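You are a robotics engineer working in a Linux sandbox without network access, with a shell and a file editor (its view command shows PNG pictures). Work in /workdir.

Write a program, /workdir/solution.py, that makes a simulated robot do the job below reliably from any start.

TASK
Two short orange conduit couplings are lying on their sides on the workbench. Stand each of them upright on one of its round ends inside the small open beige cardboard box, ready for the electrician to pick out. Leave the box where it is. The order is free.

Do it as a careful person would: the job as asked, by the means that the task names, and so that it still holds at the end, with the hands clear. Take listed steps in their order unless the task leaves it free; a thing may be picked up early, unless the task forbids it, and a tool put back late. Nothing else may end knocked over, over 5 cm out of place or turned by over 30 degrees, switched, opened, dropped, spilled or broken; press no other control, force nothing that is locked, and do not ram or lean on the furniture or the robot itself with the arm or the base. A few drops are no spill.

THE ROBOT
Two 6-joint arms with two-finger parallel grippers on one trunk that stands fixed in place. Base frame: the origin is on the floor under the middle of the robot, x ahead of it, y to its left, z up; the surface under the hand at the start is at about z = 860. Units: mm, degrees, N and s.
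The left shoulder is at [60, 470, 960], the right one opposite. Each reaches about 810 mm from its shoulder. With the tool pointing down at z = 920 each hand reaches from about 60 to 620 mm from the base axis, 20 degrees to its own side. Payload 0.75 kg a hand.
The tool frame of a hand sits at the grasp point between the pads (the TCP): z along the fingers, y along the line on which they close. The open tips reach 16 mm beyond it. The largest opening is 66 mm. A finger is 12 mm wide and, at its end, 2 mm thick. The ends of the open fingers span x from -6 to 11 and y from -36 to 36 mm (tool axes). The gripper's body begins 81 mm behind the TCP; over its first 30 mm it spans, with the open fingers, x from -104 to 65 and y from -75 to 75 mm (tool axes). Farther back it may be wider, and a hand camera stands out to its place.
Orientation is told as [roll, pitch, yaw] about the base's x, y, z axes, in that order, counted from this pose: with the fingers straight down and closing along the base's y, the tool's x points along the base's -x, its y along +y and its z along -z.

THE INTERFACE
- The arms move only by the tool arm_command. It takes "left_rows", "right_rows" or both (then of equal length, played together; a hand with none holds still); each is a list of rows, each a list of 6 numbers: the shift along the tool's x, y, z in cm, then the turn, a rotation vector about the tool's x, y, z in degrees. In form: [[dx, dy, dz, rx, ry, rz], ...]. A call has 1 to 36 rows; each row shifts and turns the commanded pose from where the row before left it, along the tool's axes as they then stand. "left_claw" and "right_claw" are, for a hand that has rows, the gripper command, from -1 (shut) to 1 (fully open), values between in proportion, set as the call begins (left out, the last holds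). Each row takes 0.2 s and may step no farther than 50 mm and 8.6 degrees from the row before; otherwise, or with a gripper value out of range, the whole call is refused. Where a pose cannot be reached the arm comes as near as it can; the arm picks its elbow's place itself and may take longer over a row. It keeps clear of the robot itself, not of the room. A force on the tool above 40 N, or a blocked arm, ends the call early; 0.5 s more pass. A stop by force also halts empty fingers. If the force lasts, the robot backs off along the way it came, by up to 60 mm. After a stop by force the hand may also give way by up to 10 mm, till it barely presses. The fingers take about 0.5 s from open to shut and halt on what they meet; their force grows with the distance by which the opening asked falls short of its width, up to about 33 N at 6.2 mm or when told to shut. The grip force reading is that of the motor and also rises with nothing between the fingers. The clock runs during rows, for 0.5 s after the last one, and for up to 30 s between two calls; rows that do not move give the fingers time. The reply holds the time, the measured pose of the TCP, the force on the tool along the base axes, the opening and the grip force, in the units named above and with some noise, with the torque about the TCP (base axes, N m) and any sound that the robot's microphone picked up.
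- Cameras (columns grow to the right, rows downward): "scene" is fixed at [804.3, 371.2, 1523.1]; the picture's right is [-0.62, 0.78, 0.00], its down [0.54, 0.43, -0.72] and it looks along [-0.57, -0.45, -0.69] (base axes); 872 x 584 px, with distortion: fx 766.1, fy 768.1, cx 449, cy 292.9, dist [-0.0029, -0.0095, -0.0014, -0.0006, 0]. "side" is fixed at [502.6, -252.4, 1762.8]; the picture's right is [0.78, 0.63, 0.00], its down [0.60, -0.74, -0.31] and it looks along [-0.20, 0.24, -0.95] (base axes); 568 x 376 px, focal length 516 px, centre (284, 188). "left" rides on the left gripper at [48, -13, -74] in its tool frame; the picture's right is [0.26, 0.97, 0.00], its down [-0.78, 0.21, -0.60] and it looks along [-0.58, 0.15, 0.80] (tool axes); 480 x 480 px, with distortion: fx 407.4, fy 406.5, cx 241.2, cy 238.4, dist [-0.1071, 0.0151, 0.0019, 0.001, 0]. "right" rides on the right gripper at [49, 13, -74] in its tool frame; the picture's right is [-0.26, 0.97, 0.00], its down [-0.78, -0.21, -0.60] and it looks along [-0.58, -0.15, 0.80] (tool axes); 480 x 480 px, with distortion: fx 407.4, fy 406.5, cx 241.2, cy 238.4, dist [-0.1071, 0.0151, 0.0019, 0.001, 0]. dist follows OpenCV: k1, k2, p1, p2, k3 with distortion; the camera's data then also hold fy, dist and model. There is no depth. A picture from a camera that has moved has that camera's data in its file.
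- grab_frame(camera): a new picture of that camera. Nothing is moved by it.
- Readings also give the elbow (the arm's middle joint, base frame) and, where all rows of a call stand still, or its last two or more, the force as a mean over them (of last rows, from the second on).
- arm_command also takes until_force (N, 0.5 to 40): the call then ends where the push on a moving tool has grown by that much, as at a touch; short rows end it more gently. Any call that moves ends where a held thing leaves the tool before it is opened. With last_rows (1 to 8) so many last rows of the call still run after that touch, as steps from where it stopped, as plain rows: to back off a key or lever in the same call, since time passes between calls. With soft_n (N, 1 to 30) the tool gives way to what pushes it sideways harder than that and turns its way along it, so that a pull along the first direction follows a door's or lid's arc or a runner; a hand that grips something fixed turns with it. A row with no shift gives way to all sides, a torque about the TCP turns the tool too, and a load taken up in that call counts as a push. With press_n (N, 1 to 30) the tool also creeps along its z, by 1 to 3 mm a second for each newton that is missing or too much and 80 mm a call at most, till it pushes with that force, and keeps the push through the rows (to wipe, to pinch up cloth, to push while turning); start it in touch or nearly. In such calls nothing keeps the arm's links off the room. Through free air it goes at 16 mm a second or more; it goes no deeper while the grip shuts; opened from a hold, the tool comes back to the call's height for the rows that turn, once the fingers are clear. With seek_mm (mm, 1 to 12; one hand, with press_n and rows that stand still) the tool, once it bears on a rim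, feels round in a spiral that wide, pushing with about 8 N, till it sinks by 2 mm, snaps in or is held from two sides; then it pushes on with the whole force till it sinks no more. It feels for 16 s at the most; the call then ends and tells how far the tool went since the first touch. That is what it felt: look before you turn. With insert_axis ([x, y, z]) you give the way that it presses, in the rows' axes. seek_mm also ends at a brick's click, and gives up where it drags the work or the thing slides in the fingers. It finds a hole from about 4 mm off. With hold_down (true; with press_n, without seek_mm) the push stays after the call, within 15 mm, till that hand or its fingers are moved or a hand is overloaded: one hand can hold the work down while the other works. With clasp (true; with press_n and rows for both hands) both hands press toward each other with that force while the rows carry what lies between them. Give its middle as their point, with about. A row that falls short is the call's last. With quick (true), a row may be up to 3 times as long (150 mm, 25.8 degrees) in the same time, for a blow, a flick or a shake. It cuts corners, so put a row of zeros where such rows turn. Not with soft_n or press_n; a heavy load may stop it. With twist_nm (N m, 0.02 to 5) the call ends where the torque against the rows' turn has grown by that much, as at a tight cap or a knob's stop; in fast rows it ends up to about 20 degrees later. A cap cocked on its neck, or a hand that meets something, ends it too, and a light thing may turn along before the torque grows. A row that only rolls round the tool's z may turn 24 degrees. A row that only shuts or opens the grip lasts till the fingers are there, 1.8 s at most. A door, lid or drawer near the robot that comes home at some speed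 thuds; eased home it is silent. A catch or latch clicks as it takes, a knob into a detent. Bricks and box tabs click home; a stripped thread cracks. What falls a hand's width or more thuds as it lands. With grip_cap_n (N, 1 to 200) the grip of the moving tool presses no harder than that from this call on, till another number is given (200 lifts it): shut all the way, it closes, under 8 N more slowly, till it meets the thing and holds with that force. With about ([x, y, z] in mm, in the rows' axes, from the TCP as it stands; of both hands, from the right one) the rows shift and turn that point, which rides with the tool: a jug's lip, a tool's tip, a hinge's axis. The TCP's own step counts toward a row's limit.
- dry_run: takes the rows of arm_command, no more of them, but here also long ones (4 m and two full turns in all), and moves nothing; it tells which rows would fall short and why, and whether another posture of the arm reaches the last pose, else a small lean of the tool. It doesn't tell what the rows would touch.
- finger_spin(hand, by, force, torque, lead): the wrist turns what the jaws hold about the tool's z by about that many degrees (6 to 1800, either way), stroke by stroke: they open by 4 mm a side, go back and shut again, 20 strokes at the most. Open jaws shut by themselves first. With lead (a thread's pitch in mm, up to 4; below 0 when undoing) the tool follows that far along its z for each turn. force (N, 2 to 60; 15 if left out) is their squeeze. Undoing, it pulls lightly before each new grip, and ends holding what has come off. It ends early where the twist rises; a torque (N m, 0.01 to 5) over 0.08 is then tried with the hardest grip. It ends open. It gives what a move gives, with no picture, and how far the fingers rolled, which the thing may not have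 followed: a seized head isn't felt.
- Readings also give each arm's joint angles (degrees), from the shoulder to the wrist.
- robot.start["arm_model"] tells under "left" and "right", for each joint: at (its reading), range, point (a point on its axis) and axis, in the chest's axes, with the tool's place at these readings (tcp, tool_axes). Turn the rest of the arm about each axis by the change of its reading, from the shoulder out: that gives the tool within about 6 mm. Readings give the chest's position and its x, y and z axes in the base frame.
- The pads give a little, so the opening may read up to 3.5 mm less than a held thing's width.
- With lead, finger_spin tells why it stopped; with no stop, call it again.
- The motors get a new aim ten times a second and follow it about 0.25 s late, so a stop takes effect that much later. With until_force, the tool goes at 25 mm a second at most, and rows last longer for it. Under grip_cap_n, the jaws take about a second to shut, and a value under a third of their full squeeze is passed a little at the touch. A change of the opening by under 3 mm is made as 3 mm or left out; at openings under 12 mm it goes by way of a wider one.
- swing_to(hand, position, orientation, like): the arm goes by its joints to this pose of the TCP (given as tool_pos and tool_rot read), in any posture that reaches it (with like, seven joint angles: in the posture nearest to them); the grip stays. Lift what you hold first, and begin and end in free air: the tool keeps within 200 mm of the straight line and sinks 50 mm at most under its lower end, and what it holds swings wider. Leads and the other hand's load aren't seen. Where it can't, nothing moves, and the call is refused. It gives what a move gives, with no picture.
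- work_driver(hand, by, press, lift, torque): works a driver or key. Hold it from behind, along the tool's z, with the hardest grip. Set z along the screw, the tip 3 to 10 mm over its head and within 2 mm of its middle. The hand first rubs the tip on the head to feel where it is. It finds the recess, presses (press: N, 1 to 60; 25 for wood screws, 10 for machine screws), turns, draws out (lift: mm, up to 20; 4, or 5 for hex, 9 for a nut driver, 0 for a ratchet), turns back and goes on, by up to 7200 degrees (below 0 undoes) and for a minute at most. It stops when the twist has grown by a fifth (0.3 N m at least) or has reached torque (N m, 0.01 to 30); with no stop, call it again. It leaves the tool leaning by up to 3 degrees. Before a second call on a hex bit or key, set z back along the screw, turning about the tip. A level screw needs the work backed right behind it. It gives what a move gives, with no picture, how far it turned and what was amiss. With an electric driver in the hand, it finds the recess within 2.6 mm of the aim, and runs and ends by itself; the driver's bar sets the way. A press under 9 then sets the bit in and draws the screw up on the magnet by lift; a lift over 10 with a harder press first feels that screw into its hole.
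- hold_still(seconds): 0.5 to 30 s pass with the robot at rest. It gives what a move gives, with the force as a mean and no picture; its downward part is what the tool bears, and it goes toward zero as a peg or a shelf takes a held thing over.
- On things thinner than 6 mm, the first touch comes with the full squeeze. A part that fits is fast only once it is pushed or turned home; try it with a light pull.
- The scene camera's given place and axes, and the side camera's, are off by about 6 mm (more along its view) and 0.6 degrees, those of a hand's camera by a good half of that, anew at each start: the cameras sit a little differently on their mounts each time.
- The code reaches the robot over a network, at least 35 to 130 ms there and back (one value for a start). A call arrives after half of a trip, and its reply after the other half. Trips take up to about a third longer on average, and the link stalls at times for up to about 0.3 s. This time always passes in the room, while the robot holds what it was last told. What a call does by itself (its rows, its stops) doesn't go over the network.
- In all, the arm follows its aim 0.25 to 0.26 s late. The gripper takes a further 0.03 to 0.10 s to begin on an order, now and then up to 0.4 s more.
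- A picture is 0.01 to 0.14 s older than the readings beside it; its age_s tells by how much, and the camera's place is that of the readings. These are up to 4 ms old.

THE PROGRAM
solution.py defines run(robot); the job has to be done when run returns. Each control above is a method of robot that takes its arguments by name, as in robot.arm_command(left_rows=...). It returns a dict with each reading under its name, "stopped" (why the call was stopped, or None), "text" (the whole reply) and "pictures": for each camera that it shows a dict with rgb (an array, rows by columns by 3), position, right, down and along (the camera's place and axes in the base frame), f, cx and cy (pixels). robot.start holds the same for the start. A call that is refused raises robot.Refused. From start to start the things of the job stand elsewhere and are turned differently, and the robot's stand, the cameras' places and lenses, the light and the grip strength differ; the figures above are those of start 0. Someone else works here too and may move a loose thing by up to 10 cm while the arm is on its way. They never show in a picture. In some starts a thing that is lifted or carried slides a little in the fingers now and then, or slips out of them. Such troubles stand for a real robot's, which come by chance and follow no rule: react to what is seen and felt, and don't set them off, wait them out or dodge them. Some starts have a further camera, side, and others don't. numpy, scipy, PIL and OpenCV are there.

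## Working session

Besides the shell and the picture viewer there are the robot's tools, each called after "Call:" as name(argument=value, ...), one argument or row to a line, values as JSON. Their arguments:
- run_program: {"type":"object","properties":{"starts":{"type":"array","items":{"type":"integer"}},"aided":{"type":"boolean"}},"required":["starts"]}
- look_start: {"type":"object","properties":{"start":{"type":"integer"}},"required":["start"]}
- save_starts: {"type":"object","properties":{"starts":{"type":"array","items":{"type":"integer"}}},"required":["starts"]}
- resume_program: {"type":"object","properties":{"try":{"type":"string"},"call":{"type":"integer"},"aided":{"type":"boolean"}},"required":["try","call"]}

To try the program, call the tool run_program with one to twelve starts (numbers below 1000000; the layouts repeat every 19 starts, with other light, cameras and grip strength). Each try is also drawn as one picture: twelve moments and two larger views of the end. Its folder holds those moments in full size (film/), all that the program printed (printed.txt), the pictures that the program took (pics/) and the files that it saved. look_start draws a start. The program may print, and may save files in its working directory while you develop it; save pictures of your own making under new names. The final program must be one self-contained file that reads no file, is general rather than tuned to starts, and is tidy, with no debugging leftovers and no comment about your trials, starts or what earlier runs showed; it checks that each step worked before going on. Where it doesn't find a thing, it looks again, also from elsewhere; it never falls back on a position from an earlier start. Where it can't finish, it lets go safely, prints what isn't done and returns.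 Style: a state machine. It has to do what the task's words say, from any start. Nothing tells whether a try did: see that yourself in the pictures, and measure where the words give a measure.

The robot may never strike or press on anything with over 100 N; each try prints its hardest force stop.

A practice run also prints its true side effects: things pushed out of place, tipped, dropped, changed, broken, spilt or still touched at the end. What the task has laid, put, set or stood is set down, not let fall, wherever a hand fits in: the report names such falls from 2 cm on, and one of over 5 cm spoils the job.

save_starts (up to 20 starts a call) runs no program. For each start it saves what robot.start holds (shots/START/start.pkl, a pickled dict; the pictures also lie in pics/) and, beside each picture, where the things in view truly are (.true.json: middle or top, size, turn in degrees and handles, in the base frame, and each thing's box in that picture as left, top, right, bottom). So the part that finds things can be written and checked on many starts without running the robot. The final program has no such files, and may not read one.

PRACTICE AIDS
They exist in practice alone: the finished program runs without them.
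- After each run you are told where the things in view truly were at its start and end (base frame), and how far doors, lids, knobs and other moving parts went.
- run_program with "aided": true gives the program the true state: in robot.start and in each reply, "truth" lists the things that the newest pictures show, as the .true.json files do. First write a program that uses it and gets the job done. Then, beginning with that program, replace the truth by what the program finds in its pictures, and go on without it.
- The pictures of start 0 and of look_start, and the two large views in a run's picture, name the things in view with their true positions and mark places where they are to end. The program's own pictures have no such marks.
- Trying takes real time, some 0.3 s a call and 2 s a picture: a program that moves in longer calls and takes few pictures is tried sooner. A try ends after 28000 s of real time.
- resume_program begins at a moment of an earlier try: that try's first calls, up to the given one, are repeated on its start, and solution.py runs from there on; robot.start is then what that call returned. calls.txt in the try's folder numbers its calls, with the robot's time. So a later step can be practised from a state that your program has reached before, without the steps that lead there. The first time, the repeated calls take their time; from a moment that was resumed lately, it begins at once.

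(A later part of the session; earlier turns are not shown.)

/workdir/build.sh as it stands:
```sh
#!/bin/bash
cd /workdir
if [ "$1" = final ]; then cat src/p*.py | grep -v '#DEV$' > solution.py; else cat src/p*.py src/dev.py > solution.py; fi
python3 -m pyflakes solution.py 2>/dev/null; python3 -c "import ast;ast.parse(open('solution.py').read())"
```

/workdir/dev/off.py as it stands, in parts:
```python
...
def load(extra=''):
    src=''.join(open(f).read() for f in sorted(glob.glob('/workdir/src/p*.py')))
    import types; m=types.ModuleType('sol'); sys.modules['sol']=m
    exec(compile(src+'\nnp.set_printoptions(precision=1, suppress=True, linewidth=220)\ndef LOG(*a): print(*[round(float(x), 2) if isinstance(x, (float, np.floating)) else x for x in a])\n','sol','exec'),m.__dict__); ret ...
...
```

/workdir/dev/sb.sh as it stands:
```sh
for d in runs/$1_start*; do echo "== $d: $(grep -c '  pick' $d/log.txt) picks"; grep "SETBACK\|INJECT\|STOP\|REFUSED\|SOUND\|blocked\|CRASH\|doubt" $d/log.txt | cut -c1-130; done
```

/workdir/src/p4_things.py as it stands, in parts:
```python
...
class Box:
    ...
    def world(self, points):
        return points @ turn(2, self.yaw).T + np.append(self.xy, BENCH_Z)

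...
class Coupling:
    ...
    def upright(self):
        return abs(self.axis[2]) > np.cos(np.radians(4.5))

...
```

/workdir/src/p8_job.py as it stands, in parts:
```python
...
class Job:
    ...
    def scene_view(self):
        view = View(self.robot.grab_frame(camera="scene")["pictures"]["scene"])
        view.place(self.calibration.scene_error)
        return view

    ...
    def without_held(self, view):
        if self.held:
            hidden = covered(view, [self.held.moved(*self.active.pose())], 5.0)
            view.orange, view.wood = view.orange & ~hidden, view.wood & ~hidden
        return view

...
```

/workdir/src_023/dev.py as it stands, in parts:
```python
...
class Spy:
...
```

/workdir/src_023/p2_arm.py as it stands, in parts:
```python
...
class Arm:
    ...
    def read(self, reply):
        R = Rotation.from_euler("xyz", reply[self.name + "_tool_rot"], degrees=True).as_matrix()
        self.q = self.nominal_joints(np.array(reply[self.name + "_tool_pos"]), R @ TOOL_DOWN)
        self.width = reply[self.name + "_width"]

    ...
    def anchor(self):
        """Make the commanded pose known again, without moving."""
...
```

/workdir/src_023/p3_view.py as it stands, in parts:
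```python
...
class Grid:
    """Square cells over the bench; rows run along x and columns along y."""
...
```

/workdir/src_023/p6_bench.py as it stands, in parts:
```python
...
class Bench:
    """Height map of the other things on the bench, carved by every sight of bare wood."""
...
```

Call:
resume_program(
  try="runs/023_start6004",
  call=131,
  aided=true,
)

```text
start 6004: the program ran to its end; ended at 256 s after 7 calls; force stops 0; side effects: none; picture: runs/024_start6004/film.png
truly, at the start (base frame, mm): conduit coupling middle [423.0, -236.0, 873.0], turned -9.0 degrees; small open box middle [502.0, -5.0, 885.0], turned -106.0 degrees; conduit coupling middle [469.0, 181.0, 873.0], turned 95.0 degrees; cordless drill direction switch middle [520.0, -75.0, 896.0], turned to 0.0 degrees (shut 0.0, open 40.0); cordless drill middle [527.0, -174.0, 891.0], turned 0.0 degrees; cordless drill trigger middle [558.0, -170.0, 891.0], slid to -0.0 (shut 0.0, open 7.0); battery pack middle [524.0, -285.0, 891.0], turned 0.0 degrees; battery charger middle [400.0, -390.0, 889.0], turned -180.0 degrees; cordless drill chuck middle [615.0, -120.0, 891.0], turned to 0.0 degrees (shut 0.0, open 360.0); pack one charge check button middle [579.0, -286.0, 879.0], slid to -0.0 (shut 0.0, open 4.0)
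truly, at the end (base frame, mm): conduit coupling middle [490.0, 7.0, 887.0], turned 7.0 degrees; small open box middle [497.0, -3.0, 885.0], turned -106.0 degrees; conduit coupling middle [509.0, -23.0, 890.0], turned 164.0 degrees; cordless drill direction switch middle [520.0, -75.0, 896.0], turned to 0.0 degrees (shut 0.0, open 40.0); cordless drill middle [527.0, -174.0, 891.0], turned 0.0 degrees; cordless drill chuck middle [615.0, -120.0, 891.0], turned to 0.0 degrees (shut 0.0, open 360.0); battery charger plug middle [325.0, -588.0, 1020.0], turned -180.0 degrees; cordless drill trigger middle [558.0, -170.0, 891.0], slid to -0.0 (shut 0.0, open 7.0); glue block middle [670.0, -75.0, 875.0], turned 0.0 degrees; battery charger cord middle [348.0, -542.0, 894.0]; battery charger middle [400.0, -390.0, 889.0], turned -180.0 degrees; battery pack middle [524.0, -285.0, 891.0], turned 0.0 degrees; pack one charge check button middle [579.0, -286.0, 879.0], slid to -0.0 (shut 0.0, open 4.0); impact driver direction switch middle [800.0, -75.0, 896.0], turned to 0.0 degrees (shut 0.0, open 40.0); impact driver middle [814.0, -174.0, 891.0], turned 0.0 degrees; impact driver trigger middle [838.0, -170.0, 891.0], slid to -0.0 (shut 0.0, open 7.0)
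truly, parts that move: cordless drill direction switch turns from 0 (shut) to 40 (open) degrees: 0 at the start, 0 to 0 on the way, 0 at the end; cordless drill trigger slides from 0 (shut) to 7 (open) mm: -0 at the start, -0 to -0 on the way, -0 at the end; cordless drill chuck turns from 0 (shut) to 360 (open) degrees: 0 at the start, 0 to 0 on the way, 0 at the end; pack one charge check button slides from 0 (shut) to 4 (open) mm: -0 at the start, -0 to -0 on the way, -0 at the end; brad nailer trigger slides from 0 (shut) to 7 (open) mm: -0 at the start, -0 to -0 on the way, -0 at the end; impact driver direction switch turns from 0 (shut) to 40 (open) degrees: 0 at the start, 0 to 0 on the way, 0 at the end; nailer safety nose slides from 0 (shut) to 6 (open) mm: -0 at the start, -0 to -0 on the way, -0 at the end; impact driver trigger slides from 0 (shut) to 7 (open) mm: -0 at the start, -0 to -0 on the way, -0 at the end
{'name': 'conduit coupling', 'centre': [490.0, 7.0, 887.0], 'size': [45.0, 26.0, 26.0], 'yaw': 7.0, 'tilt': 90}
{'name': 'small open box', 'centre': [497.0, -3.0, 885.0], 'size': [85.0, 70.0, 50.0], 'yaw': -106.0, 'tilt': 0}
{'name': 'conduit coupling', 'centre': [509.0, -23.0, 890.0], 'size': [45.0, 26.0, 26.0], 'yaw': 164.0, 'tilt': 94}

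{'name': 'conduit coupling', 'centre': [490.0, 7.0, 887.0], 'size': [45.0, 26.0, 26.0], 'yaw': 7.0, 'tilt': 90}
{'name': 'small open box', 'centre': [497.0, -3.0, 885.0], 'size': [85.0, 70.0, 50.0], 'yaw': -106.0, 'tilt': 0}
{'name': 'conduit coupling', 'centre': [509.0, -23.0, 890.0], 'size': [45.0, 26.0, 26.0], 'yaw': 164.0, 'tilt': 94}

{'name': 'conduit coupling', 'centre': [490.0, 7.0, 887.0], 'size': [45.0, 26.0, 26.0], 'yaw': 7.0, 'tilt': 90}
{'name': 'small open box', 'centre': [497.0, -3.0, 885.0], 'size': [85.0, 70.0, 50.0], 'yaw': -106.0, 'tilt': 0}
{'name': 'conduit coupling', 'centre': [509.0, -23.0, 890.0], 'size': [45.0, 26.0, 26.0], 'yaw': 164.0, 'tilt': 94}

{'name': 'conduit coupling', 'centre': [490.0, 7.0, 887.0], 'size': [45.0, 26.0, 26.0], 'yaw': 7.0, 'tilt': 90}
{'name': 'small open box', 'centre': [497.0, -3.0, 885.0], 'size': [85.0, 70.0, 50.0], 'yaw': -106.0, 'tilt': 0}
{'name': 'conduit coupling', 'centre': [509.0, -23.0, 890.0], 'size': [45.0, 26.0, 26.0], 'yaw': 164.0, 'tilt': 94}
```

```bash
cd /workdir && sed -i 's/np.cos(np.radians(4.5))/np.cos(np.radians(2.5))/' src/p4_things.py && cat > dev/resume_tail.py <<'E'

def run(robot):
    w = pickle.load(open('/workdir/runs/023_start6004/world.pkl', 'rb'))
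    spy = Spy(robot); spy.start = w['start']
    job = Job(spy); r = spy.hold_still(seconds=0.5)
    for a, e in zip(job.arms, w['errors']):
        a.errors = e; a.read(r); a.anchor()
    b = Bench.__new__(Bench); vars(b).update(w['bench']); b.field = b.field.astype(float); b.grid = Grid(Bench.STEP)
    job.bench, job.box, job.active = b, Box(*w['box']), job.arms[0]
    job.calibration.scene_error = w['scene']; job.survey_views = [1]
    job.fixed_views = lambda: [job.without_held(job.scene_view())]
    job.calibrate = job.locate
    try: job.run()
    finally: pickle.dump(spy.meta, open('meta.pkl', 'wb'))
E
./build.sh && cat dev/resume_tail.py >> solution.py; grep -n "SETBACK\|observe" runs/018_start2014/log.txt | cut -c1-150 | tail -4
```

```text
103:[212#107]   observe 2 B(502.8 -9.1 73.9) C(419.3 5.0 882.5|0.00 0.00 1.00) C(512.5 -26.7 886.5|0.00 0.00 1.00) 2
145:[259#135]   observe 2 B(500.5 -5.5 69.5) C(503.0 -21.9 894.1|0.04 -0.06 1.00) C(486.7 7.0 886.5|0.00 0.00 1.00) 2
150:[266#138] SETBACK things were moved
159:[271#141]   observe 2 B(496.0 -3.8 70.3) C(486.4 7.0 886.5|0.00 0.00 1.00) C(504.4 -23.4 886.5|0.00 0.00 1.00) 2
```

Call:
resume_program(
  try="runs/023_start6004",
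  call=131,
  aided=true,
)

```text
start 6004: the program ran to its end; ended at 354 s after 56 calls; force stops 0; side effects: none; picture: runs/025_start6004/film.png
truly, at the start (base frame, mm): conduit coupling middle [423.0, -236.0, 873.0], turned -9.0 degrees; small open box middle [502.0, -5.0, 885.0], turned -106.0 degrees; conduit coupling middle [469.0, 181.0, 873.0], turned 95.0 degrees; cordless drill direction switch middle [520.0, -75.0, 896.0], turned to 0.0 degrees (shut 0.0, open 40.0); cordless drill middle [527.0, -174.0, 891.0], turned 0.0 degrees; cordless drill trigger middle [558.0, -170.0, 891.0], slid to -0.0 (shut 0.0, open 7.0); battery pack middle [524.0, -285.0, 891.0], turned 0.0 degrees; battery charger middle [400.0, -390.0, 889.0], turned -180.0 degrees; cordless drill chuck middle [615.0, -120.0, 891.0], turned to 0.0 degrees (shut 0.0, open 360.0); pack one charge check button middle [579.0, -286.0, 879.0], slid to -0.0 (shut 0.0, open 4.0)
truly, at the end (base frame, mm): conduit coupling middle [495.0, 2.0, 886.0], turned 12.0 degrees; small open box middle [502.0, -7.0, 885.0], turned -103.0 degrees; conduit coupling middle [509.0, -32.0, 886.0], turned -33.0 degrees; battery charger plug middle [325.0, -588.0, 1020.0], turned -180.0 degrees; battery charger cord middle [348.0, -542.0, 894.0]; battery charger middle [400.0, -390.0, 889.0], turned -180.0 degrees; battery pack middle [524.0, -285.0, 891.0], turned 0.0 degrees; pack one charge check button middle [579.0, -286.0, 879.0], slid to -0.0 (shut 0.0, open 4.0); cordless drill middle [527.0, -174.0, 891.0], turned 0.0 degrees; battery pack middle [624.0, -515.0, 891.0], turned 0.0 degrees; brad nailer middle [650.0, -419.0, 891.0], turned 0.0 degrees; cordless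 drill trigger middle [558.0, -170.0, 891.0], slid to -0.0 (shut 0.0, open 7.0)
truly, parts that move: cordless drill direction switch turns from 0 (shut) to 40 (open) degrees: 0 at the start, 0 to 0 on the way, 0 at the end; cordless drill trigger slides from 0 (shut) to 7 (open) mm: -0 at the start, -0 to -0 on the way, -0 at the end; cordless drill chuck turns from 0 (shut) to 360 (open) degrees: 0 at the start, 0 to 0 on the way, 0 at the end; pack one charge check button slides from 0 (shut) to 4 (open) mm: -0 at the start, -0 to -0 on the way, -0 at the end; impact driver direction switch turns from 0 (shut) to 40 (open) degrees: 0 at the start, 0 to 0 on the way, 0 at the end; impact driver trigger slides from 0 (shut) to 7 (open) mm: -0 at the start, -0 to -0 on the way, -0 at the end; impact driver chuck turns from 0 (shut) to 360 (open) degrees: 0 at the start, 0 to 0 on the way, 0 at the end
Both couplings stand upright in the box.
```

```bash
cd /workdir && ./build.sh && grep "STATE\|  pick\|  place\|SETBACK\|gripped\|blocked\|STOP\|lean\|eased\|low\|observe" runs/025_start6004/log.txt | cut -c1-170; sed -n '128,160p' runs/018_start2014/log.txt | cut -c1-150
```

```text
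[247#3] STATE locate c[490, 7, 887] y7.0 t90 s[497, -3, 885] y-106.0 t0 c[509, -23, 890] y164.0 t94
[249#6]   observe 2 B(496.2 -6.7 73.2) C(489.2 4.0 886.5|0.00 0.00 1.00) C(505.2 -25.2 886.5|0.00 0.00 1.00) 2
[249#6] STATE verify c[490, 7, 887] y7.0 t90 s[497, -3, 885] y-106.0 t0 c[509, -23, 890] y164.0 t94
[262#9]   lean 0.0 sight 5.28 0.97 0.99
[262#9]   lean 3.87 sight 6.13 0.98 0.98
[262#9] SETBACK a coupling stands askew
[262#9] STATE choose c[490, 7, 887] y7.0 t90 s[497, -3, 885] y-106.0 t0 c[509, -23, 890] y164.0 t94
[262#9]   pick 0.0 left 36 box[-15. -16.] tilt 39 op 32 cl [31 32 -2  5] c 4.4 q [ 45.  42.  61.  13.  38. -23.]
[262#9] STATE reach c[490, 7, 887] y7.0 t90 s[497, -3, 885] y-106.0 t0 c[509, -23, 890] y164.0 t94
[281#14] STATE take c[490, 7, 887] y7.0 t90 s[497, -3, 885] y-106.0 t0 c[509, -23, 890] y164.0 t94
[288#20]    low [ 0.9  0.3 -1.2]
[290#21]   gripped 25.9 C(11.0 -0.9 19.6|-0.59 -0.00 -0.81)
[292#22] STATE carry c[494, 4, 887] y9.0 t90 s[501, -5, 885] y-105.0 t0 c[507, -22, 956] y168.0 t93
[292#23]   place left 38 box[-22.  -7.] tilt 38 op 32 cl [29 36 -1  4] c 2.0 q [ 41.  46.  55.  30.  50. -49.]
[294#24] STATE aim c[494, 4, 887] y9.0 t90 s[501, -5, 885] y-105.0 t0 c[498, -25, 950] y81.0 t91
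[313#38]   observe 8 B(499.2 -8.4 73.6) C(492.7 1.8 886.5|0.00 0.00 1.00) 1
[313#38] SETBACK things were moved
[313#38] STATE carry c[494, 4, 887] y9.0 t90 s[501, -5, 885] y-105.0 t0 c[471, 1, 996] y71.0 t60
[313#39]   place left 40 box[-22. -14.] tilt 40 op 32 cl [30 28 -1  4] c 2.2 q [ 43.  45.  58.  25.  42. -37.]
[319#40] STATE aim c[494, 4, 887] y9.0 t90 s[501, -5, 885] y-105.0 t0 c[506, -29, 950] y105.0 t93
[319#42] STATE set_down c[494, 4, 887] y9.0 t90 s[501, -5, 885] y-105.0 t0 c[506, -29, 950] y105.0 t93
[319#42]   eased 5.0
[324#46]    low [0.  0.4 0.1]
[328#48] STATE locate c[495, 2, 886] y12.0 t90 s[502, -7, 885] y-103.0 t0 c[509, -32, 886] y-33.0 t90
[334#52]   observe 2 B(501.5 -9.8 76.8) C(493.5 -0.8 886.5|0.00 0.00 1.00) C(508.0 -34.8 886.5|0.00 0.00 1.00) 2
[334#52] STATE verify c[495, 2, 886] y12.0 t90 s[502, -7, 885] y-103.0 t0 c[509, -32, 886] y-33.0 t90
[347#55]   lean 0.64 sight 5.08 0.98 0.99
[347#55]   lean 0.9 sight 7.34 0.98 0.98
[347#55] STATE finish c[495, 2, 886] y12.0 t90 s[502, -7, 885] y-103.0 t0 c[509, -32, 886] y-33.0 t90
[242#123]    settle [ 0.5 -1.   0.9] [-0.2 -0.1 -0. ]
[244#124]    settle [-0.8 -0.2 -1.3] [-0.  -0.1 -0.3]
[245#125]    settle [-0.4 -1.2  0.8] [-0.1  0.3 -0.1]
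[246#126]    settle [-0.7  1.1  0.3] [-0.2  0.2 -0.1]
[248#127]    settle [ 0.   0.8 -1.4] [ 0.1  0.3 -0.1]
[249#128]    low [ 1.6 -0.7  2.6]
[250#129]    low [0.  1.1 1. ]
[250#129]   down 
[254#131] STATE locate 
[259#135]     box (B(500.5 -5.5 69.5) 0.56)
[259#135]     seen [75 87] [14  0]
[259#135]     seen [98 90] [0 0]
[259#135]     mouth C(504.4 -23.5 886.5|0.00 0.00 1.00) 0.0 [92 98]
[259#135]     gone? [[0.7400000095367432, 0.1599999964237213], [0.8899999856948853, 0.0]]
[259#135]   fit C(504.0 -23.8 886.5|0.00 0.00 1.00) 1.03 C(503.0 -21.9 894.1|0.04 -0.06 1.00) 0.29
[259#135]     mouth C(486.7 7.0 886.5|0.00 0.00 1.00) 0.0 [90 97]
[259#135]     gone? [[0.9700000286102295, 0.0], [0.949999988079071, 0.0]]
[259#135]   observe 2 B(500.5 -5.5 69.5) C(503.0 -21.9 894.1|0.04 -0.06 1.00) C(486.7 7.0 886.5|0.00 0.00 1.00) 2
[259#135] STATE choose 
[259#135]   pick 0.0 left 36 box[-14.  -8.] tilt 32 op 36 cl [39 39  2 10] c 2.1 q [46. 45. 52.  5. 50. -7.]
[259#135] STATE reach 
[266#138]     box (B(496.3 -3.8 69.8) 0.73)
[266#138] SETBACK things were moved
[266#138] STATE locate 
[271#141]     box (B(499.7 -5.3 71.0) 0.49) (B(496.0 -3.8 70.3) 0.82)
[271#141]     seen [94 88] [0 0]
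[271#141]     seen [70 84] [0 0]
[271#141]     mouth C(486.4 7.0 886.5|0.00 0.00 1.00) 0.0 [65 98]
[271#141]     gone? [[0.9599999785423279, 0.0], [0.8199999928474426, 0.0]]
[271#141]     mouth C(504.4 -23.4 886.5|0.00 0.00 1.00) 0.0 [76 97]
[271#141]     gone? [[0.699999988079071, 0.019999999552965164], [0.8399999737739563, 0.0]]
[271#141]   observe 2 B(496.0 -3.8 70.3) C(486.4 7.0 886.5|0.00 0.00 1.00) C(504.4 -23.4 886.5|0.00 0.00 1.00) 2
[271#141] STATE finish 
```

Call:
run_program(
  starts=[6023,6042,6061,6024,6043,6026],
  aided=true,
)

```text
start 6023: the program ran to its end; ended at 253 s after 136 calls; force stops 0; side effects: none; picture: runs/026_start6023/film.png
truly, at the start (base frame, mm): conduit coupling middle [423.0, -236.0, 873.0], turned -9.0 degrees; small open box middle [502.0, -5.0, 885.0], turned -106.0 degrees; conduit coupling middle [469.0, 181.0, 873.0], turned 95.0 degrees; cordless drill middle [527.0, -174.0, 891.0], turned 0.0 degrees; cordless drill direction switch middle [520.0, -75.0, 896.0], turned to 0.0 degrees (shut 0.0, open 40.0); battery charger middle [400.0, -390.0, 889.0], turned -180.0 degrees; battery pack middle [524.0, -285.0, 891.0], turned 0.0 degrees; cordless drill trigger middle [558.0, -170.0, 891.0], slid to -0.0 (shut 0.0, open 7.0); pack one charge check button middle [579.0, -286.0, 879.0], slid to -0.0 (shut 0.0, open 4.0); cordless drill chuck middle [615.0, -120.0, 891.0], turned to 0.0 degrees (shut 0.0, open 360.0); battery charger plug middle [325.0, -588.0, 1020.0], turned -180.0 degrees; battery charger cord middle [348.0, -542.0, 894.0]; glue block middle [670.0, -75.0, 875.0], turned 0.0 degrees; brad nailer middle [650.0, -419.0, 891.0], turned 0.0 degrees
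truly, at the end (base frame, mm): conduit coupling middle [503.0, 13.0, 886.0], turned 21.0 degrees; small open box middle [502.0, -4.0, 885.0], turned -107.0 degrees; conduit coupling middle [514.0, -22.0, 886.0], turned -21.0 degrees; battery charger plug middle [325.0, -588.0, 1020.0], turned -180.0 degrees; battery charger middle [400.0, -390.0, 889.0], turned -180.0 degrees; battery charger cord middle [348.0, -542.0, 894.0]; battery pack middle [524.0, -285.0, 891.0], turned 0.0 degrees; pack one charge check button middle [579.0, -286.0, 879.0], slid to -0.0 (shut 0.0, open 4.0); cordless drill middle [527.0, -174.0, 891.0], turned 0.0 degrees; battery pack middle [624.0, -515.0, 891.0], turned 0.0 degrees; brad nailer middle [650.0, -419.0, 891.0], turned 0.0 degrees; cordless drill trigger middle [558.0, -170.0, 891.0], slid to -0.0 (shut 0.0, open 7.0)
truly, parts that move: cordless drill direction switch turns from 0 (shut) to 40 (open) degrees: 0 at the start, 0 to 0 on the way, 0 at the end; cordless drill trigger slides from 0 (shut) to 7 (open) mm: -0 at the start, -0 to -0 on the way, -0 at the end; pack one charge check button slides from 0 (shut) to 4 (open) mm: -0 at the start, -0 to -0 on the way, -0 at the end; cordless drill chuck turns from 0 (shut) to 360 (open) degrees: 0 at the start, 0 to 0 on the way, 0 at the end; impact driver direction switch turns from 0 (shut) to 40 (open) degrees: 0 at the start, 0 to 0 on the way, 0 at the end; brad nailer trigger slides from 0 (shut) to 7 (open) mm: -0 at the start, -0 to -0 on the way, -0 at the end; nailer safety nose slides from 0 (shut) to 6 (open) mm: -0 at the start, -0 to -0 on the way, -0 at the end; impact driver trigger slides from 0 (shut) to 7 (open) mm: -0 at the start, -0 to -0 on the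 way, -0 at the end
Both couplings stand upright in the box.

start 6042: the program ran to its end; ended at 291 s after 141 calls; force stops 0; side effects: none; picture: runs/026_start6042/film.png
truly, at the start (base frame, mm): conduit coupling middle [423.0, -236.0, 873.0], turned -9.0 degrees; small open box middle [502.0, -5.0, 885.0], turned -106.0 degrees; conduit coupling middle [469.0, 181.0, 873.0], turned 95.0 degrees; cordless drill middle [527.0, -174.0, 891.0], turned 0.0 degrees; cordless drill direction switch middle [520.0, -75.0, 896.0], turned to 0.0 degrees (shut 0.0, open 40.0); battery pack middle [524.0, -285.0, 891.0], turned 0.0 degrees; cordless drill trigger middle [558.0, -170.0, 891.0], slid to -0.0 (shut 0.0, open 7.0); battery charger middle [400.0, -390.0, 889.0], turned -180.0 degrees; pack one charge check button middle [579.0, -286.0, 879.0], slid to -0.0 (shut 0.0, open 4.0); cordless drill chuck middle [615.0, -120.0, 891.0], turned to 0.0 degrees (shut 0.0, open 360.0); battery charger plug middle [325.0, -588.0, 1020.0], turned -180.0 degrees; glue block middle [670.0, -75.0, 875.0], turned 0.0 degrees; battery charger cord middle [348.0, -542.0, 894.0]; brad nailer middle [650.0, -419.0, 891.0], turned 0.0 degrees
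truly, at the end (base frame, mm): conduit coupling middle [493.0, 6.0, 886.0], turned 8.0 degrees; small open box middle [502.0, -5.0, 885.0], turned -106.0 degrees; conduit coupling middle [513.0, -24.0, 886.0], turned -23.0 degrees; battery charger plug middle [325.0, -588.0, 1020.0], turned -180.0 degrees; battery charger middle [400.0, -390.0, 889.0], turned -180.0 degrees; battery charger cord middle [348.0, -542.0, 894.0]; battery pack middle [524.0, -285.0, 891.0], turned 0.0 degrees; pack one charge check button middle [579.0, -286.0, 879.0], slid to -0.0 (shut 0.0, open 4.0); cordless drill middle [527.0, -174.0, 891.0], turned 0.0 degrees; battery pack middle [624.0, -515.0, 891.0], turned 0.0 degrees; brad nailer middle [650.0, -419.0, 891.0], turned 0.0 degrees; cordless drill trigger middle [558.0, -170.0, 891.0], slid to -0.0 (shut 0.0, open 7.0)
truly, parts that move: cordless drill direction switch turns from 0 (shut) to 40 (open) degrees: 0 at the start, 0 to 0 on the way, 0 at the end; cordless drill trigger slides from 0 (shut) to 7 (open) mm: -0 at the start, -0 to -0 on the way, -0 at the end; pack one charge check button slides from 0 (shut) to 4 (open) mm: -0 at the start, -0 to -0 on the way, -0 at the end; cordless drill chuck turns from 0 (shut) to 360 (open) degrees: 0 at the start, 0 to 0 on the way, 0 at the end; impact driver direction switch turns from 0 (shut) to 40 (open) degrees: 0 at the start, 0 to 0 on the way, 0 at the end; brad nailer trigger slides from 0 (shut) to 7 (open) mm: -0 at the start, -0 to -0 on the way, -0 at the end; nailer safety nose slides from 0 (shut) to 6 (open) mm: -0 at the start, -0 to -0 on the way, -0 at the end; impact driver trigger slides from 0 (shut) to 7 (open) mm: -0 at the start, -0 to -0 on the way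, -0 at the end
Both couplings stand upright in the box.

start 6061: the program ran to its end; ended at 267 s after 140 calls; force stops 0; side effects: none; picture: runs/026_start6061/film.png
truly, at the start (base frame, mm): conduit coupling middle [423.0, -236.0, 873.0], turned -9.0 degrees; small open box middle [502.0, -5.0, 885.0], turned -106.0 degrees; conduit coupling middle [469.0, 181.0, 873.0], turned 95.0 degrees; cordless drill middle [527.0, -174.0, 891.0], turned 0.0 degrees; battery charger middle [400.0, -390.0, 889.0], turned -180.0 degrees; cordless drill direction switch middle [520.0, -75.0, 896.0], turned to 0.0 degrees (shut 0.0, open 40.0); battery pack middle [524.0, -285.0, 891.0], turned 0.0 degrees; cordless drill trigger middle [558.0, -170.0, 891.0], slid to -0.0 (shut 0.0, open 7.0); cordless drill chuck middle [615.0, -120.0, 891.0], turned to 0.0 degrees (shut 0.0, open 360.0); battery charger plug middle [325.0, -588.0, 1020.0], turned -180.0 degrees; battery charger cord middle [348.0, -542.0, 894.0]; brad nailer middle [650.0, -419.0, 891.0], turned 0.0 degrees; glue block middle [670.0, -75.0, 875.0], turned 0.0 degrees
truly, at the end (base frame, mm): conduit coupling middle [497.0, 4.0, 886.0], turned 4.0 degrees; small open box middle [502.0, -5.0, 885.0], turned -106.0 degrees; conduit coupling middle [513.0, -25.0, 886.0], turned -22.0 degrees; battery charger plug middle [325.0, -588.0, 1020.0], turned -180.0 degrees; battery charger cord middle [348.0, -542.0, 894.0]; battery charger middle [400.0, -390.0, 889.0], turned -180.0 degrees; battery pack middle [524.0, -285.0, 891.0], turned 0.0 degrees; cordless drill middle [527.0, -174.0, 891.0], turned 0.0 degrees; battery pack middle [624.0, -515.0, 891.0], turned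 0.0 degrees; brad nailer middle [650.0, -419.0, 891.0], turned 0.0 degrees; cordless drill trigger middle [558.0, -170.0, 891.0], slid to -0.0 (shut 0.0, open 7.0)
truly, parts that move: cordless drill direction switch turns from 0 (shut) to 40 (open) degrees: 0 at the start, 0 to 0 on the way, 0 at the end; cordless drill trigger slides from 0 (shut) to 7 (open) mm: -0 at the start, -0 to -0 on the way, -0 at the end; cordless drill chuck turns from 0 (shut) to 360 (open) degrees: 0 at the start, 0 to 0 on the way, 0 at the end; impact driver direction switch turns from 0 (shut) to 40 (open) degrees: 0 at the start, 0 to 0 on the way, 0 at the end; pack one charge check button slides from 0 (shut) to 4 (open) mm: -0 at the start, -0 to -0 on the way, -0 at the end; brad nailer trigger slides from 0 (shut) to 7 (open) mm: -0 at the start, -0 to -0 on the way, -0 at the end; nailer safety nose slides from 0 (shut) to 6 (open) mm: -0 at the start, -0 to -0 on the way, -0 at the end; impact driver trigger slides from 0 (shut) to 7 (open) mm: -0 at the start, -0 to -0 on the way, -0 at the end
Both couplings stand upright in the box.

start 6024: the program ran to its end; ended at 336 s after 177 calls; force stops 0; side effects: none; picture: runs/026_start6024/film.png
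truly, at the start (base frame, mm): conduit coupling middle [470.0, -98.0, 873.0], turned 105.0 degrees; small open box middle [436.0, 14.0, 885.0], turned 60.0 degrees; conduit coupling middle [628.0, 116.0, 873.0], turned 150.0 degrees; battery charger middle [500.0, -340.0, 889.0], turned -180.0 degrees; cordless drill middle [627.0, -124.0, 891.0], turned 0.0 degrees; cordless drill direction switch middle [620.0, -25.0, 896.0], turned to 0.0 degrees (shut 0.0, open 40.0); battery pack middle [624.0, -235.0, 891.0], turned 0.0 degrees
truly, at the end (base frame, mm): conduit coupling middle [441.0, 34.0, 886.0], turned -27.0 degrees; small open box middle [436.0, 14.0, 885.0], turned 59.0 degrees; conduit coupling middle [428.0, 1.0, 886.0], turned -14.0 degrees; battery charger plug middle [425.0, -538.0, 1020.0], turned -180.0 degrees; battery charger cord middle [448.0, -492.0, 894.0]; battery charger middle [500.0, -340.0, 889.0], turned -180.0 degrees
truly, parts that move: cordless drill direction switch turns from 0 (shut) to 40 (open) degrees: 0 at the start, 0 to 0 on the way, 0 at the end; cordless drill chuck turns from 0 (shut) to 360 (open) degrees: 0 at the start, 0 to 0 on the way, 0 at the end; cordless drill trigger slides from 0 (shut) to 7 (open) mm: -0 at the start, -0 to -0 on the way, -0 at the end; impact driver direction switch turns from 0 (shut) to 40 (open) degrees: 0 at the start, 0 to 0 on the way, 0 at the end; impact driver chuck turns from 0 (shut) to 360 (open) degrees: 0 at the start, 0 to 0 on the way, 0 at the end
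Both couplings stand upright in the box.

start 6043: the program ran to its end; ended at 230 s after 121 calls; force stops 0; side effects: none; picture: runs/026_start6043/film.png
truly, at the start (base frame, mm): conduit coupling middle [470.0, -98.0, 873.0], turned 105.0 degrees; small open box middle [436.0, 14.0, 885.0], turned 60.0 degrees; conduit coupling middle [628.0, 116.0, 873.0], turned 150.0 degrees; battery charger plug middle [425.0, -538.0, 1020.0], turned -180.0 degrees; battery charger cord middle [448.0, -492.0, 894.0]; cordless drill direction switch middle [620.0, -25.0, 896.0], turned to 0.0 degrees (shut 0.0, open 40.0)
truly, at the end (base frame, mm): conduit coupling middle [455.0, 18.0, 886.0], turned -56.0 degrees; small open box middle [437.0, 13.0, 885.0], turned 59.0 degrees; conduit coupling middle [421.0, 13.0, 886.0], turned -75.0 degrees; battery charger plug middle [425.0, -538.0, 1020.0], turned -180.0 degrees; battery charger cord middle [448.0, -492.0, 894.0]; battery charger middle [500.0, -340.0, 889.0], turned -180.0 degrees
truly, parts that move: cordless drill direction switch turns from 0 (shut) to 40 (open) degrees: 0 at the start, 0 to 0 on the way, 0 at the end; cordless drill chuck turns from 0 (shut) to 360 (open) degrees: 0 at the start, 0 to 0 on the way, 0 at the end; cordless drill trigger slides from 0 (shut) to 7 (open) mm: -0 at the start, -0 to -0 on the way, -0 at the end; impact driver direction switch turns from 0 (shut) to 40 (open) degrees: 0 at the start, 0 to 0 on the way, 0 at the end; pack one charge check button slides from 0 (shut) to 4 (open) mm: -0 at the start, -0 to -0 on the way, -0 at the end; impact driver chuck turns from 0 (shut) to 360 (open) degrees: 0 at the start, 0 to 0 on the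 way, 0 at the end
Both couplings stand upright in the box.

start 6026: the program ran to its end; ended at 257 s after 131 calls; force stops 0; side effects: none; picture: runs/026_start6026/film.png
truly, at the start (base frame, mm): conduit coupling middle [329.0, -170.0, 873.0], turned 9.0 degrees; small open box middle [515.0, 28.0, 885.0], turned 99.0 degrees; conduit coupling middle [501.0, 170.0, 873.0], turned -79.0 degrees; cordless drill direction switch middle [570.0, -75.0, 896.0], turned to 0.0 degrees (shut 0.0, open 40.0); cordless drill middle [577.0, -174.0, 891.0], turned 0.0 degrees; battery charger middle [450.0, -390.0, 889.0], turned -180.0 degrees; battery pack middle [574.0, -285.0, 891.0], turned 0.0 degrees; cordless drill trigger middle [608.0, -170.0, 891.0], slid to -0.0 (shut 0.0, open 7.0); glue block middle [659.0, 50.0, 875.0], turned 0.0 degrees
truly, at the end (base frame, mm): conduit coupling middle [514.0, 39.0, 886.0], turned -50.0 degrees; small open box middle [515.0, 28.0, 885.0], turned 99.0 degrees; conduit coupling middle [527.0, 7.0, 886.0], turned 90.0 degrees; battery charger cord middle [398.0, -542.0, 894.0]; battery charger middle [450.0, -390.0, 889.0], turned -180.0 degrees; battery pack middle [574.0, -285.0, 891.0], turned 0.0 degrees
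truly, parts that move: cordless drill direction switch turns from 0 (shut) to 40 (open) degrees: 0 at the start, 0 to 0 on the way, 0 at the end; cordless drill trigger slides from 0 (shut) to 7 (open) mm: -0 at the start, -0 to -0 on the way, -0 at the end; cordless drill chuck turns from 0 (shut) to 360 (open) degrees: 0 at the start, 0 to 0 on the way, 0 at the end; impact driver direction switch turns from 0 (shut) to 40 (open) degrees: 0 at the start, 0 to 0 on the way, 0 at the end; pack one charge check button slides from 0 (shut) to 4 (open) mm: -0 at the start, -0 to -0 on the way, -0 at the end; brad nailer trigger slides from 0 (shut) to 7 (open) mm: -0 at the start, -0 to -0 on the way, -0 at the end; nailer safety nose slides from 0 (shut) to 6 (open) mm: -0 at the start, -0 to -0 on the way, -0 at the end; impact driver trigger slides from 0 (shut) to 7 (open) mm: -0 at the start, -0 to -0 on the way, -0 at the end
Both couplings stand upright in the box.
```

```bash
cd /workdir && ls && cat build.sh && wc -l src/* && bash dev/sb.sh 026 | cut -c1-170 | head -60
```

```text
backup_012_dev.py
backup_018_dev.py
build.sh
dev
pics
runs
shots
solution.py
src
src_012
src_018
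src_020
src_023
start0
t1.py
t2.py
t3.py
t4.py
t5.py
t6.py
t7.py
t8.py
#!/bin/bash
cd /workdir
if [ "$1" = final ]; then cat src/p*.py | grep -v '#DEV$' > solution.py; else cat src/p*.py src/dev.py > solution.py; fi
python3 -m pyflakes solution.py 2>/dev/null; python3 -c "import ast;ast.parse(open('solution.py').read())"
   85 src/dev.py
  103 src/p1_base.py
  214 src/p2_arm.py
  214 src/p3_view.py
  188 src/p4_things.py
  262 src/p5_couplings.py
   88 src/p6_bench.py
  245 src/p7_plan.py
  448 src/p8_job.py
 1847 total
== runs/026_start6023: 3 picks
== runs/026_start6024: 5 picks
[113#46] SETBACK things were moved
== runs/026_start6026: 3 picks
== runs/026_start6042: 3 picks
== runs/026_start6043: 3 picks
== runs/026_start6061: 3 picks
[119#55] SETBACK a coupling slid in the fingers
```

```bash
cd /workdir && grep "lean\|eased" runs/026_*/log.txt | cut -c1-170 | head -40
```

```text
runs/026_start6023/log.txt:[120#56]   eased 3.0
runs/026_start6023/log.txt:[178#89]   eased 0.0
runs/026_start6023/log.txt:[227#120]   eased 4.0
runs/026_start6023/log.txt:[247#135]   lean 0.0 sight 16.09 0.98 0.98
runs/026_start6023/log.txt:[247#135]   lean 0.64 sight 4.83 0.98 0.99
runs/026_start6024/log.txt:[151#68]   eased 0.0
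runs/026_start6024/log.txt:[202#102]   eased 2.0
runs/026_start6024/log.txt:[257#130]   eased 0.0
runs/026_start6024/log.txt:[310#164]   eased 0.0
runs/026_start6024/log.txt:[330#176]   lean 0.64 sight 4.84 0.98 0.99
runs/026_start6024/log.txt:[330#176]   lean 0.64 sight 6.68 0.98 0.99
runs/026_start6026/log.txt:[129#57]   eased 4.0
runs/026_start6026/log.txt:[185#89]   eased 0.0
runs/026_start6026/log.txt:[231#116]   eased 3.0
runs/026_start6026/log.txt:[250#130]   lean 0.0 sight 11.94 0.98 0.98
runs/026_start6026/log.txt:[250#130]   lean 0.0 sight 5.75 0.98 0.98
runs/026_start6042/log.txt:[132#60]   eased 5.0
runs/026_start6042/log.txt:[206#97]   eased 0.0
runs/026_start6042/log.txt:[251#124]   eased 5.0
runs/026_start6042/log.txt:[284#140]   lean 0.64 sight 5.95 0.98 0.98
runs/026_start6042/log.txt:[284#140]   lean 0.64 sight 6.24 0.98 0.98
runs/026_start6043/log.txt:[126#58]   eased 2.0
runs/026_start6043/log.txt:[173#84]   eased 0.0
runs/026_start6043/log.txt:[208#109]   eased 0.0
runs/026_start6043/log.txt:[224#120]   lean 0.0 sight 6.0 0.98 0.98
runs/026_start6043/log.txt:[224#120]   lean 0.0 sight 5.72 0.98 0.98
runs/026_start6061/log.txt:[121#59]   eased 0.0
runs/026_start6061/log.txt:[178#90]   eased 0.0
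runs/026_start6061/log.txt:[225#120]   eased 2.0
runs/026_start6061/log.txt:[260#139]   lean 0.9 sight 4.2 0.98 0.98
runs/026_start6061/log.txt:[260#139]   lean 0.0 sight 6.95 0.98 0.98
```

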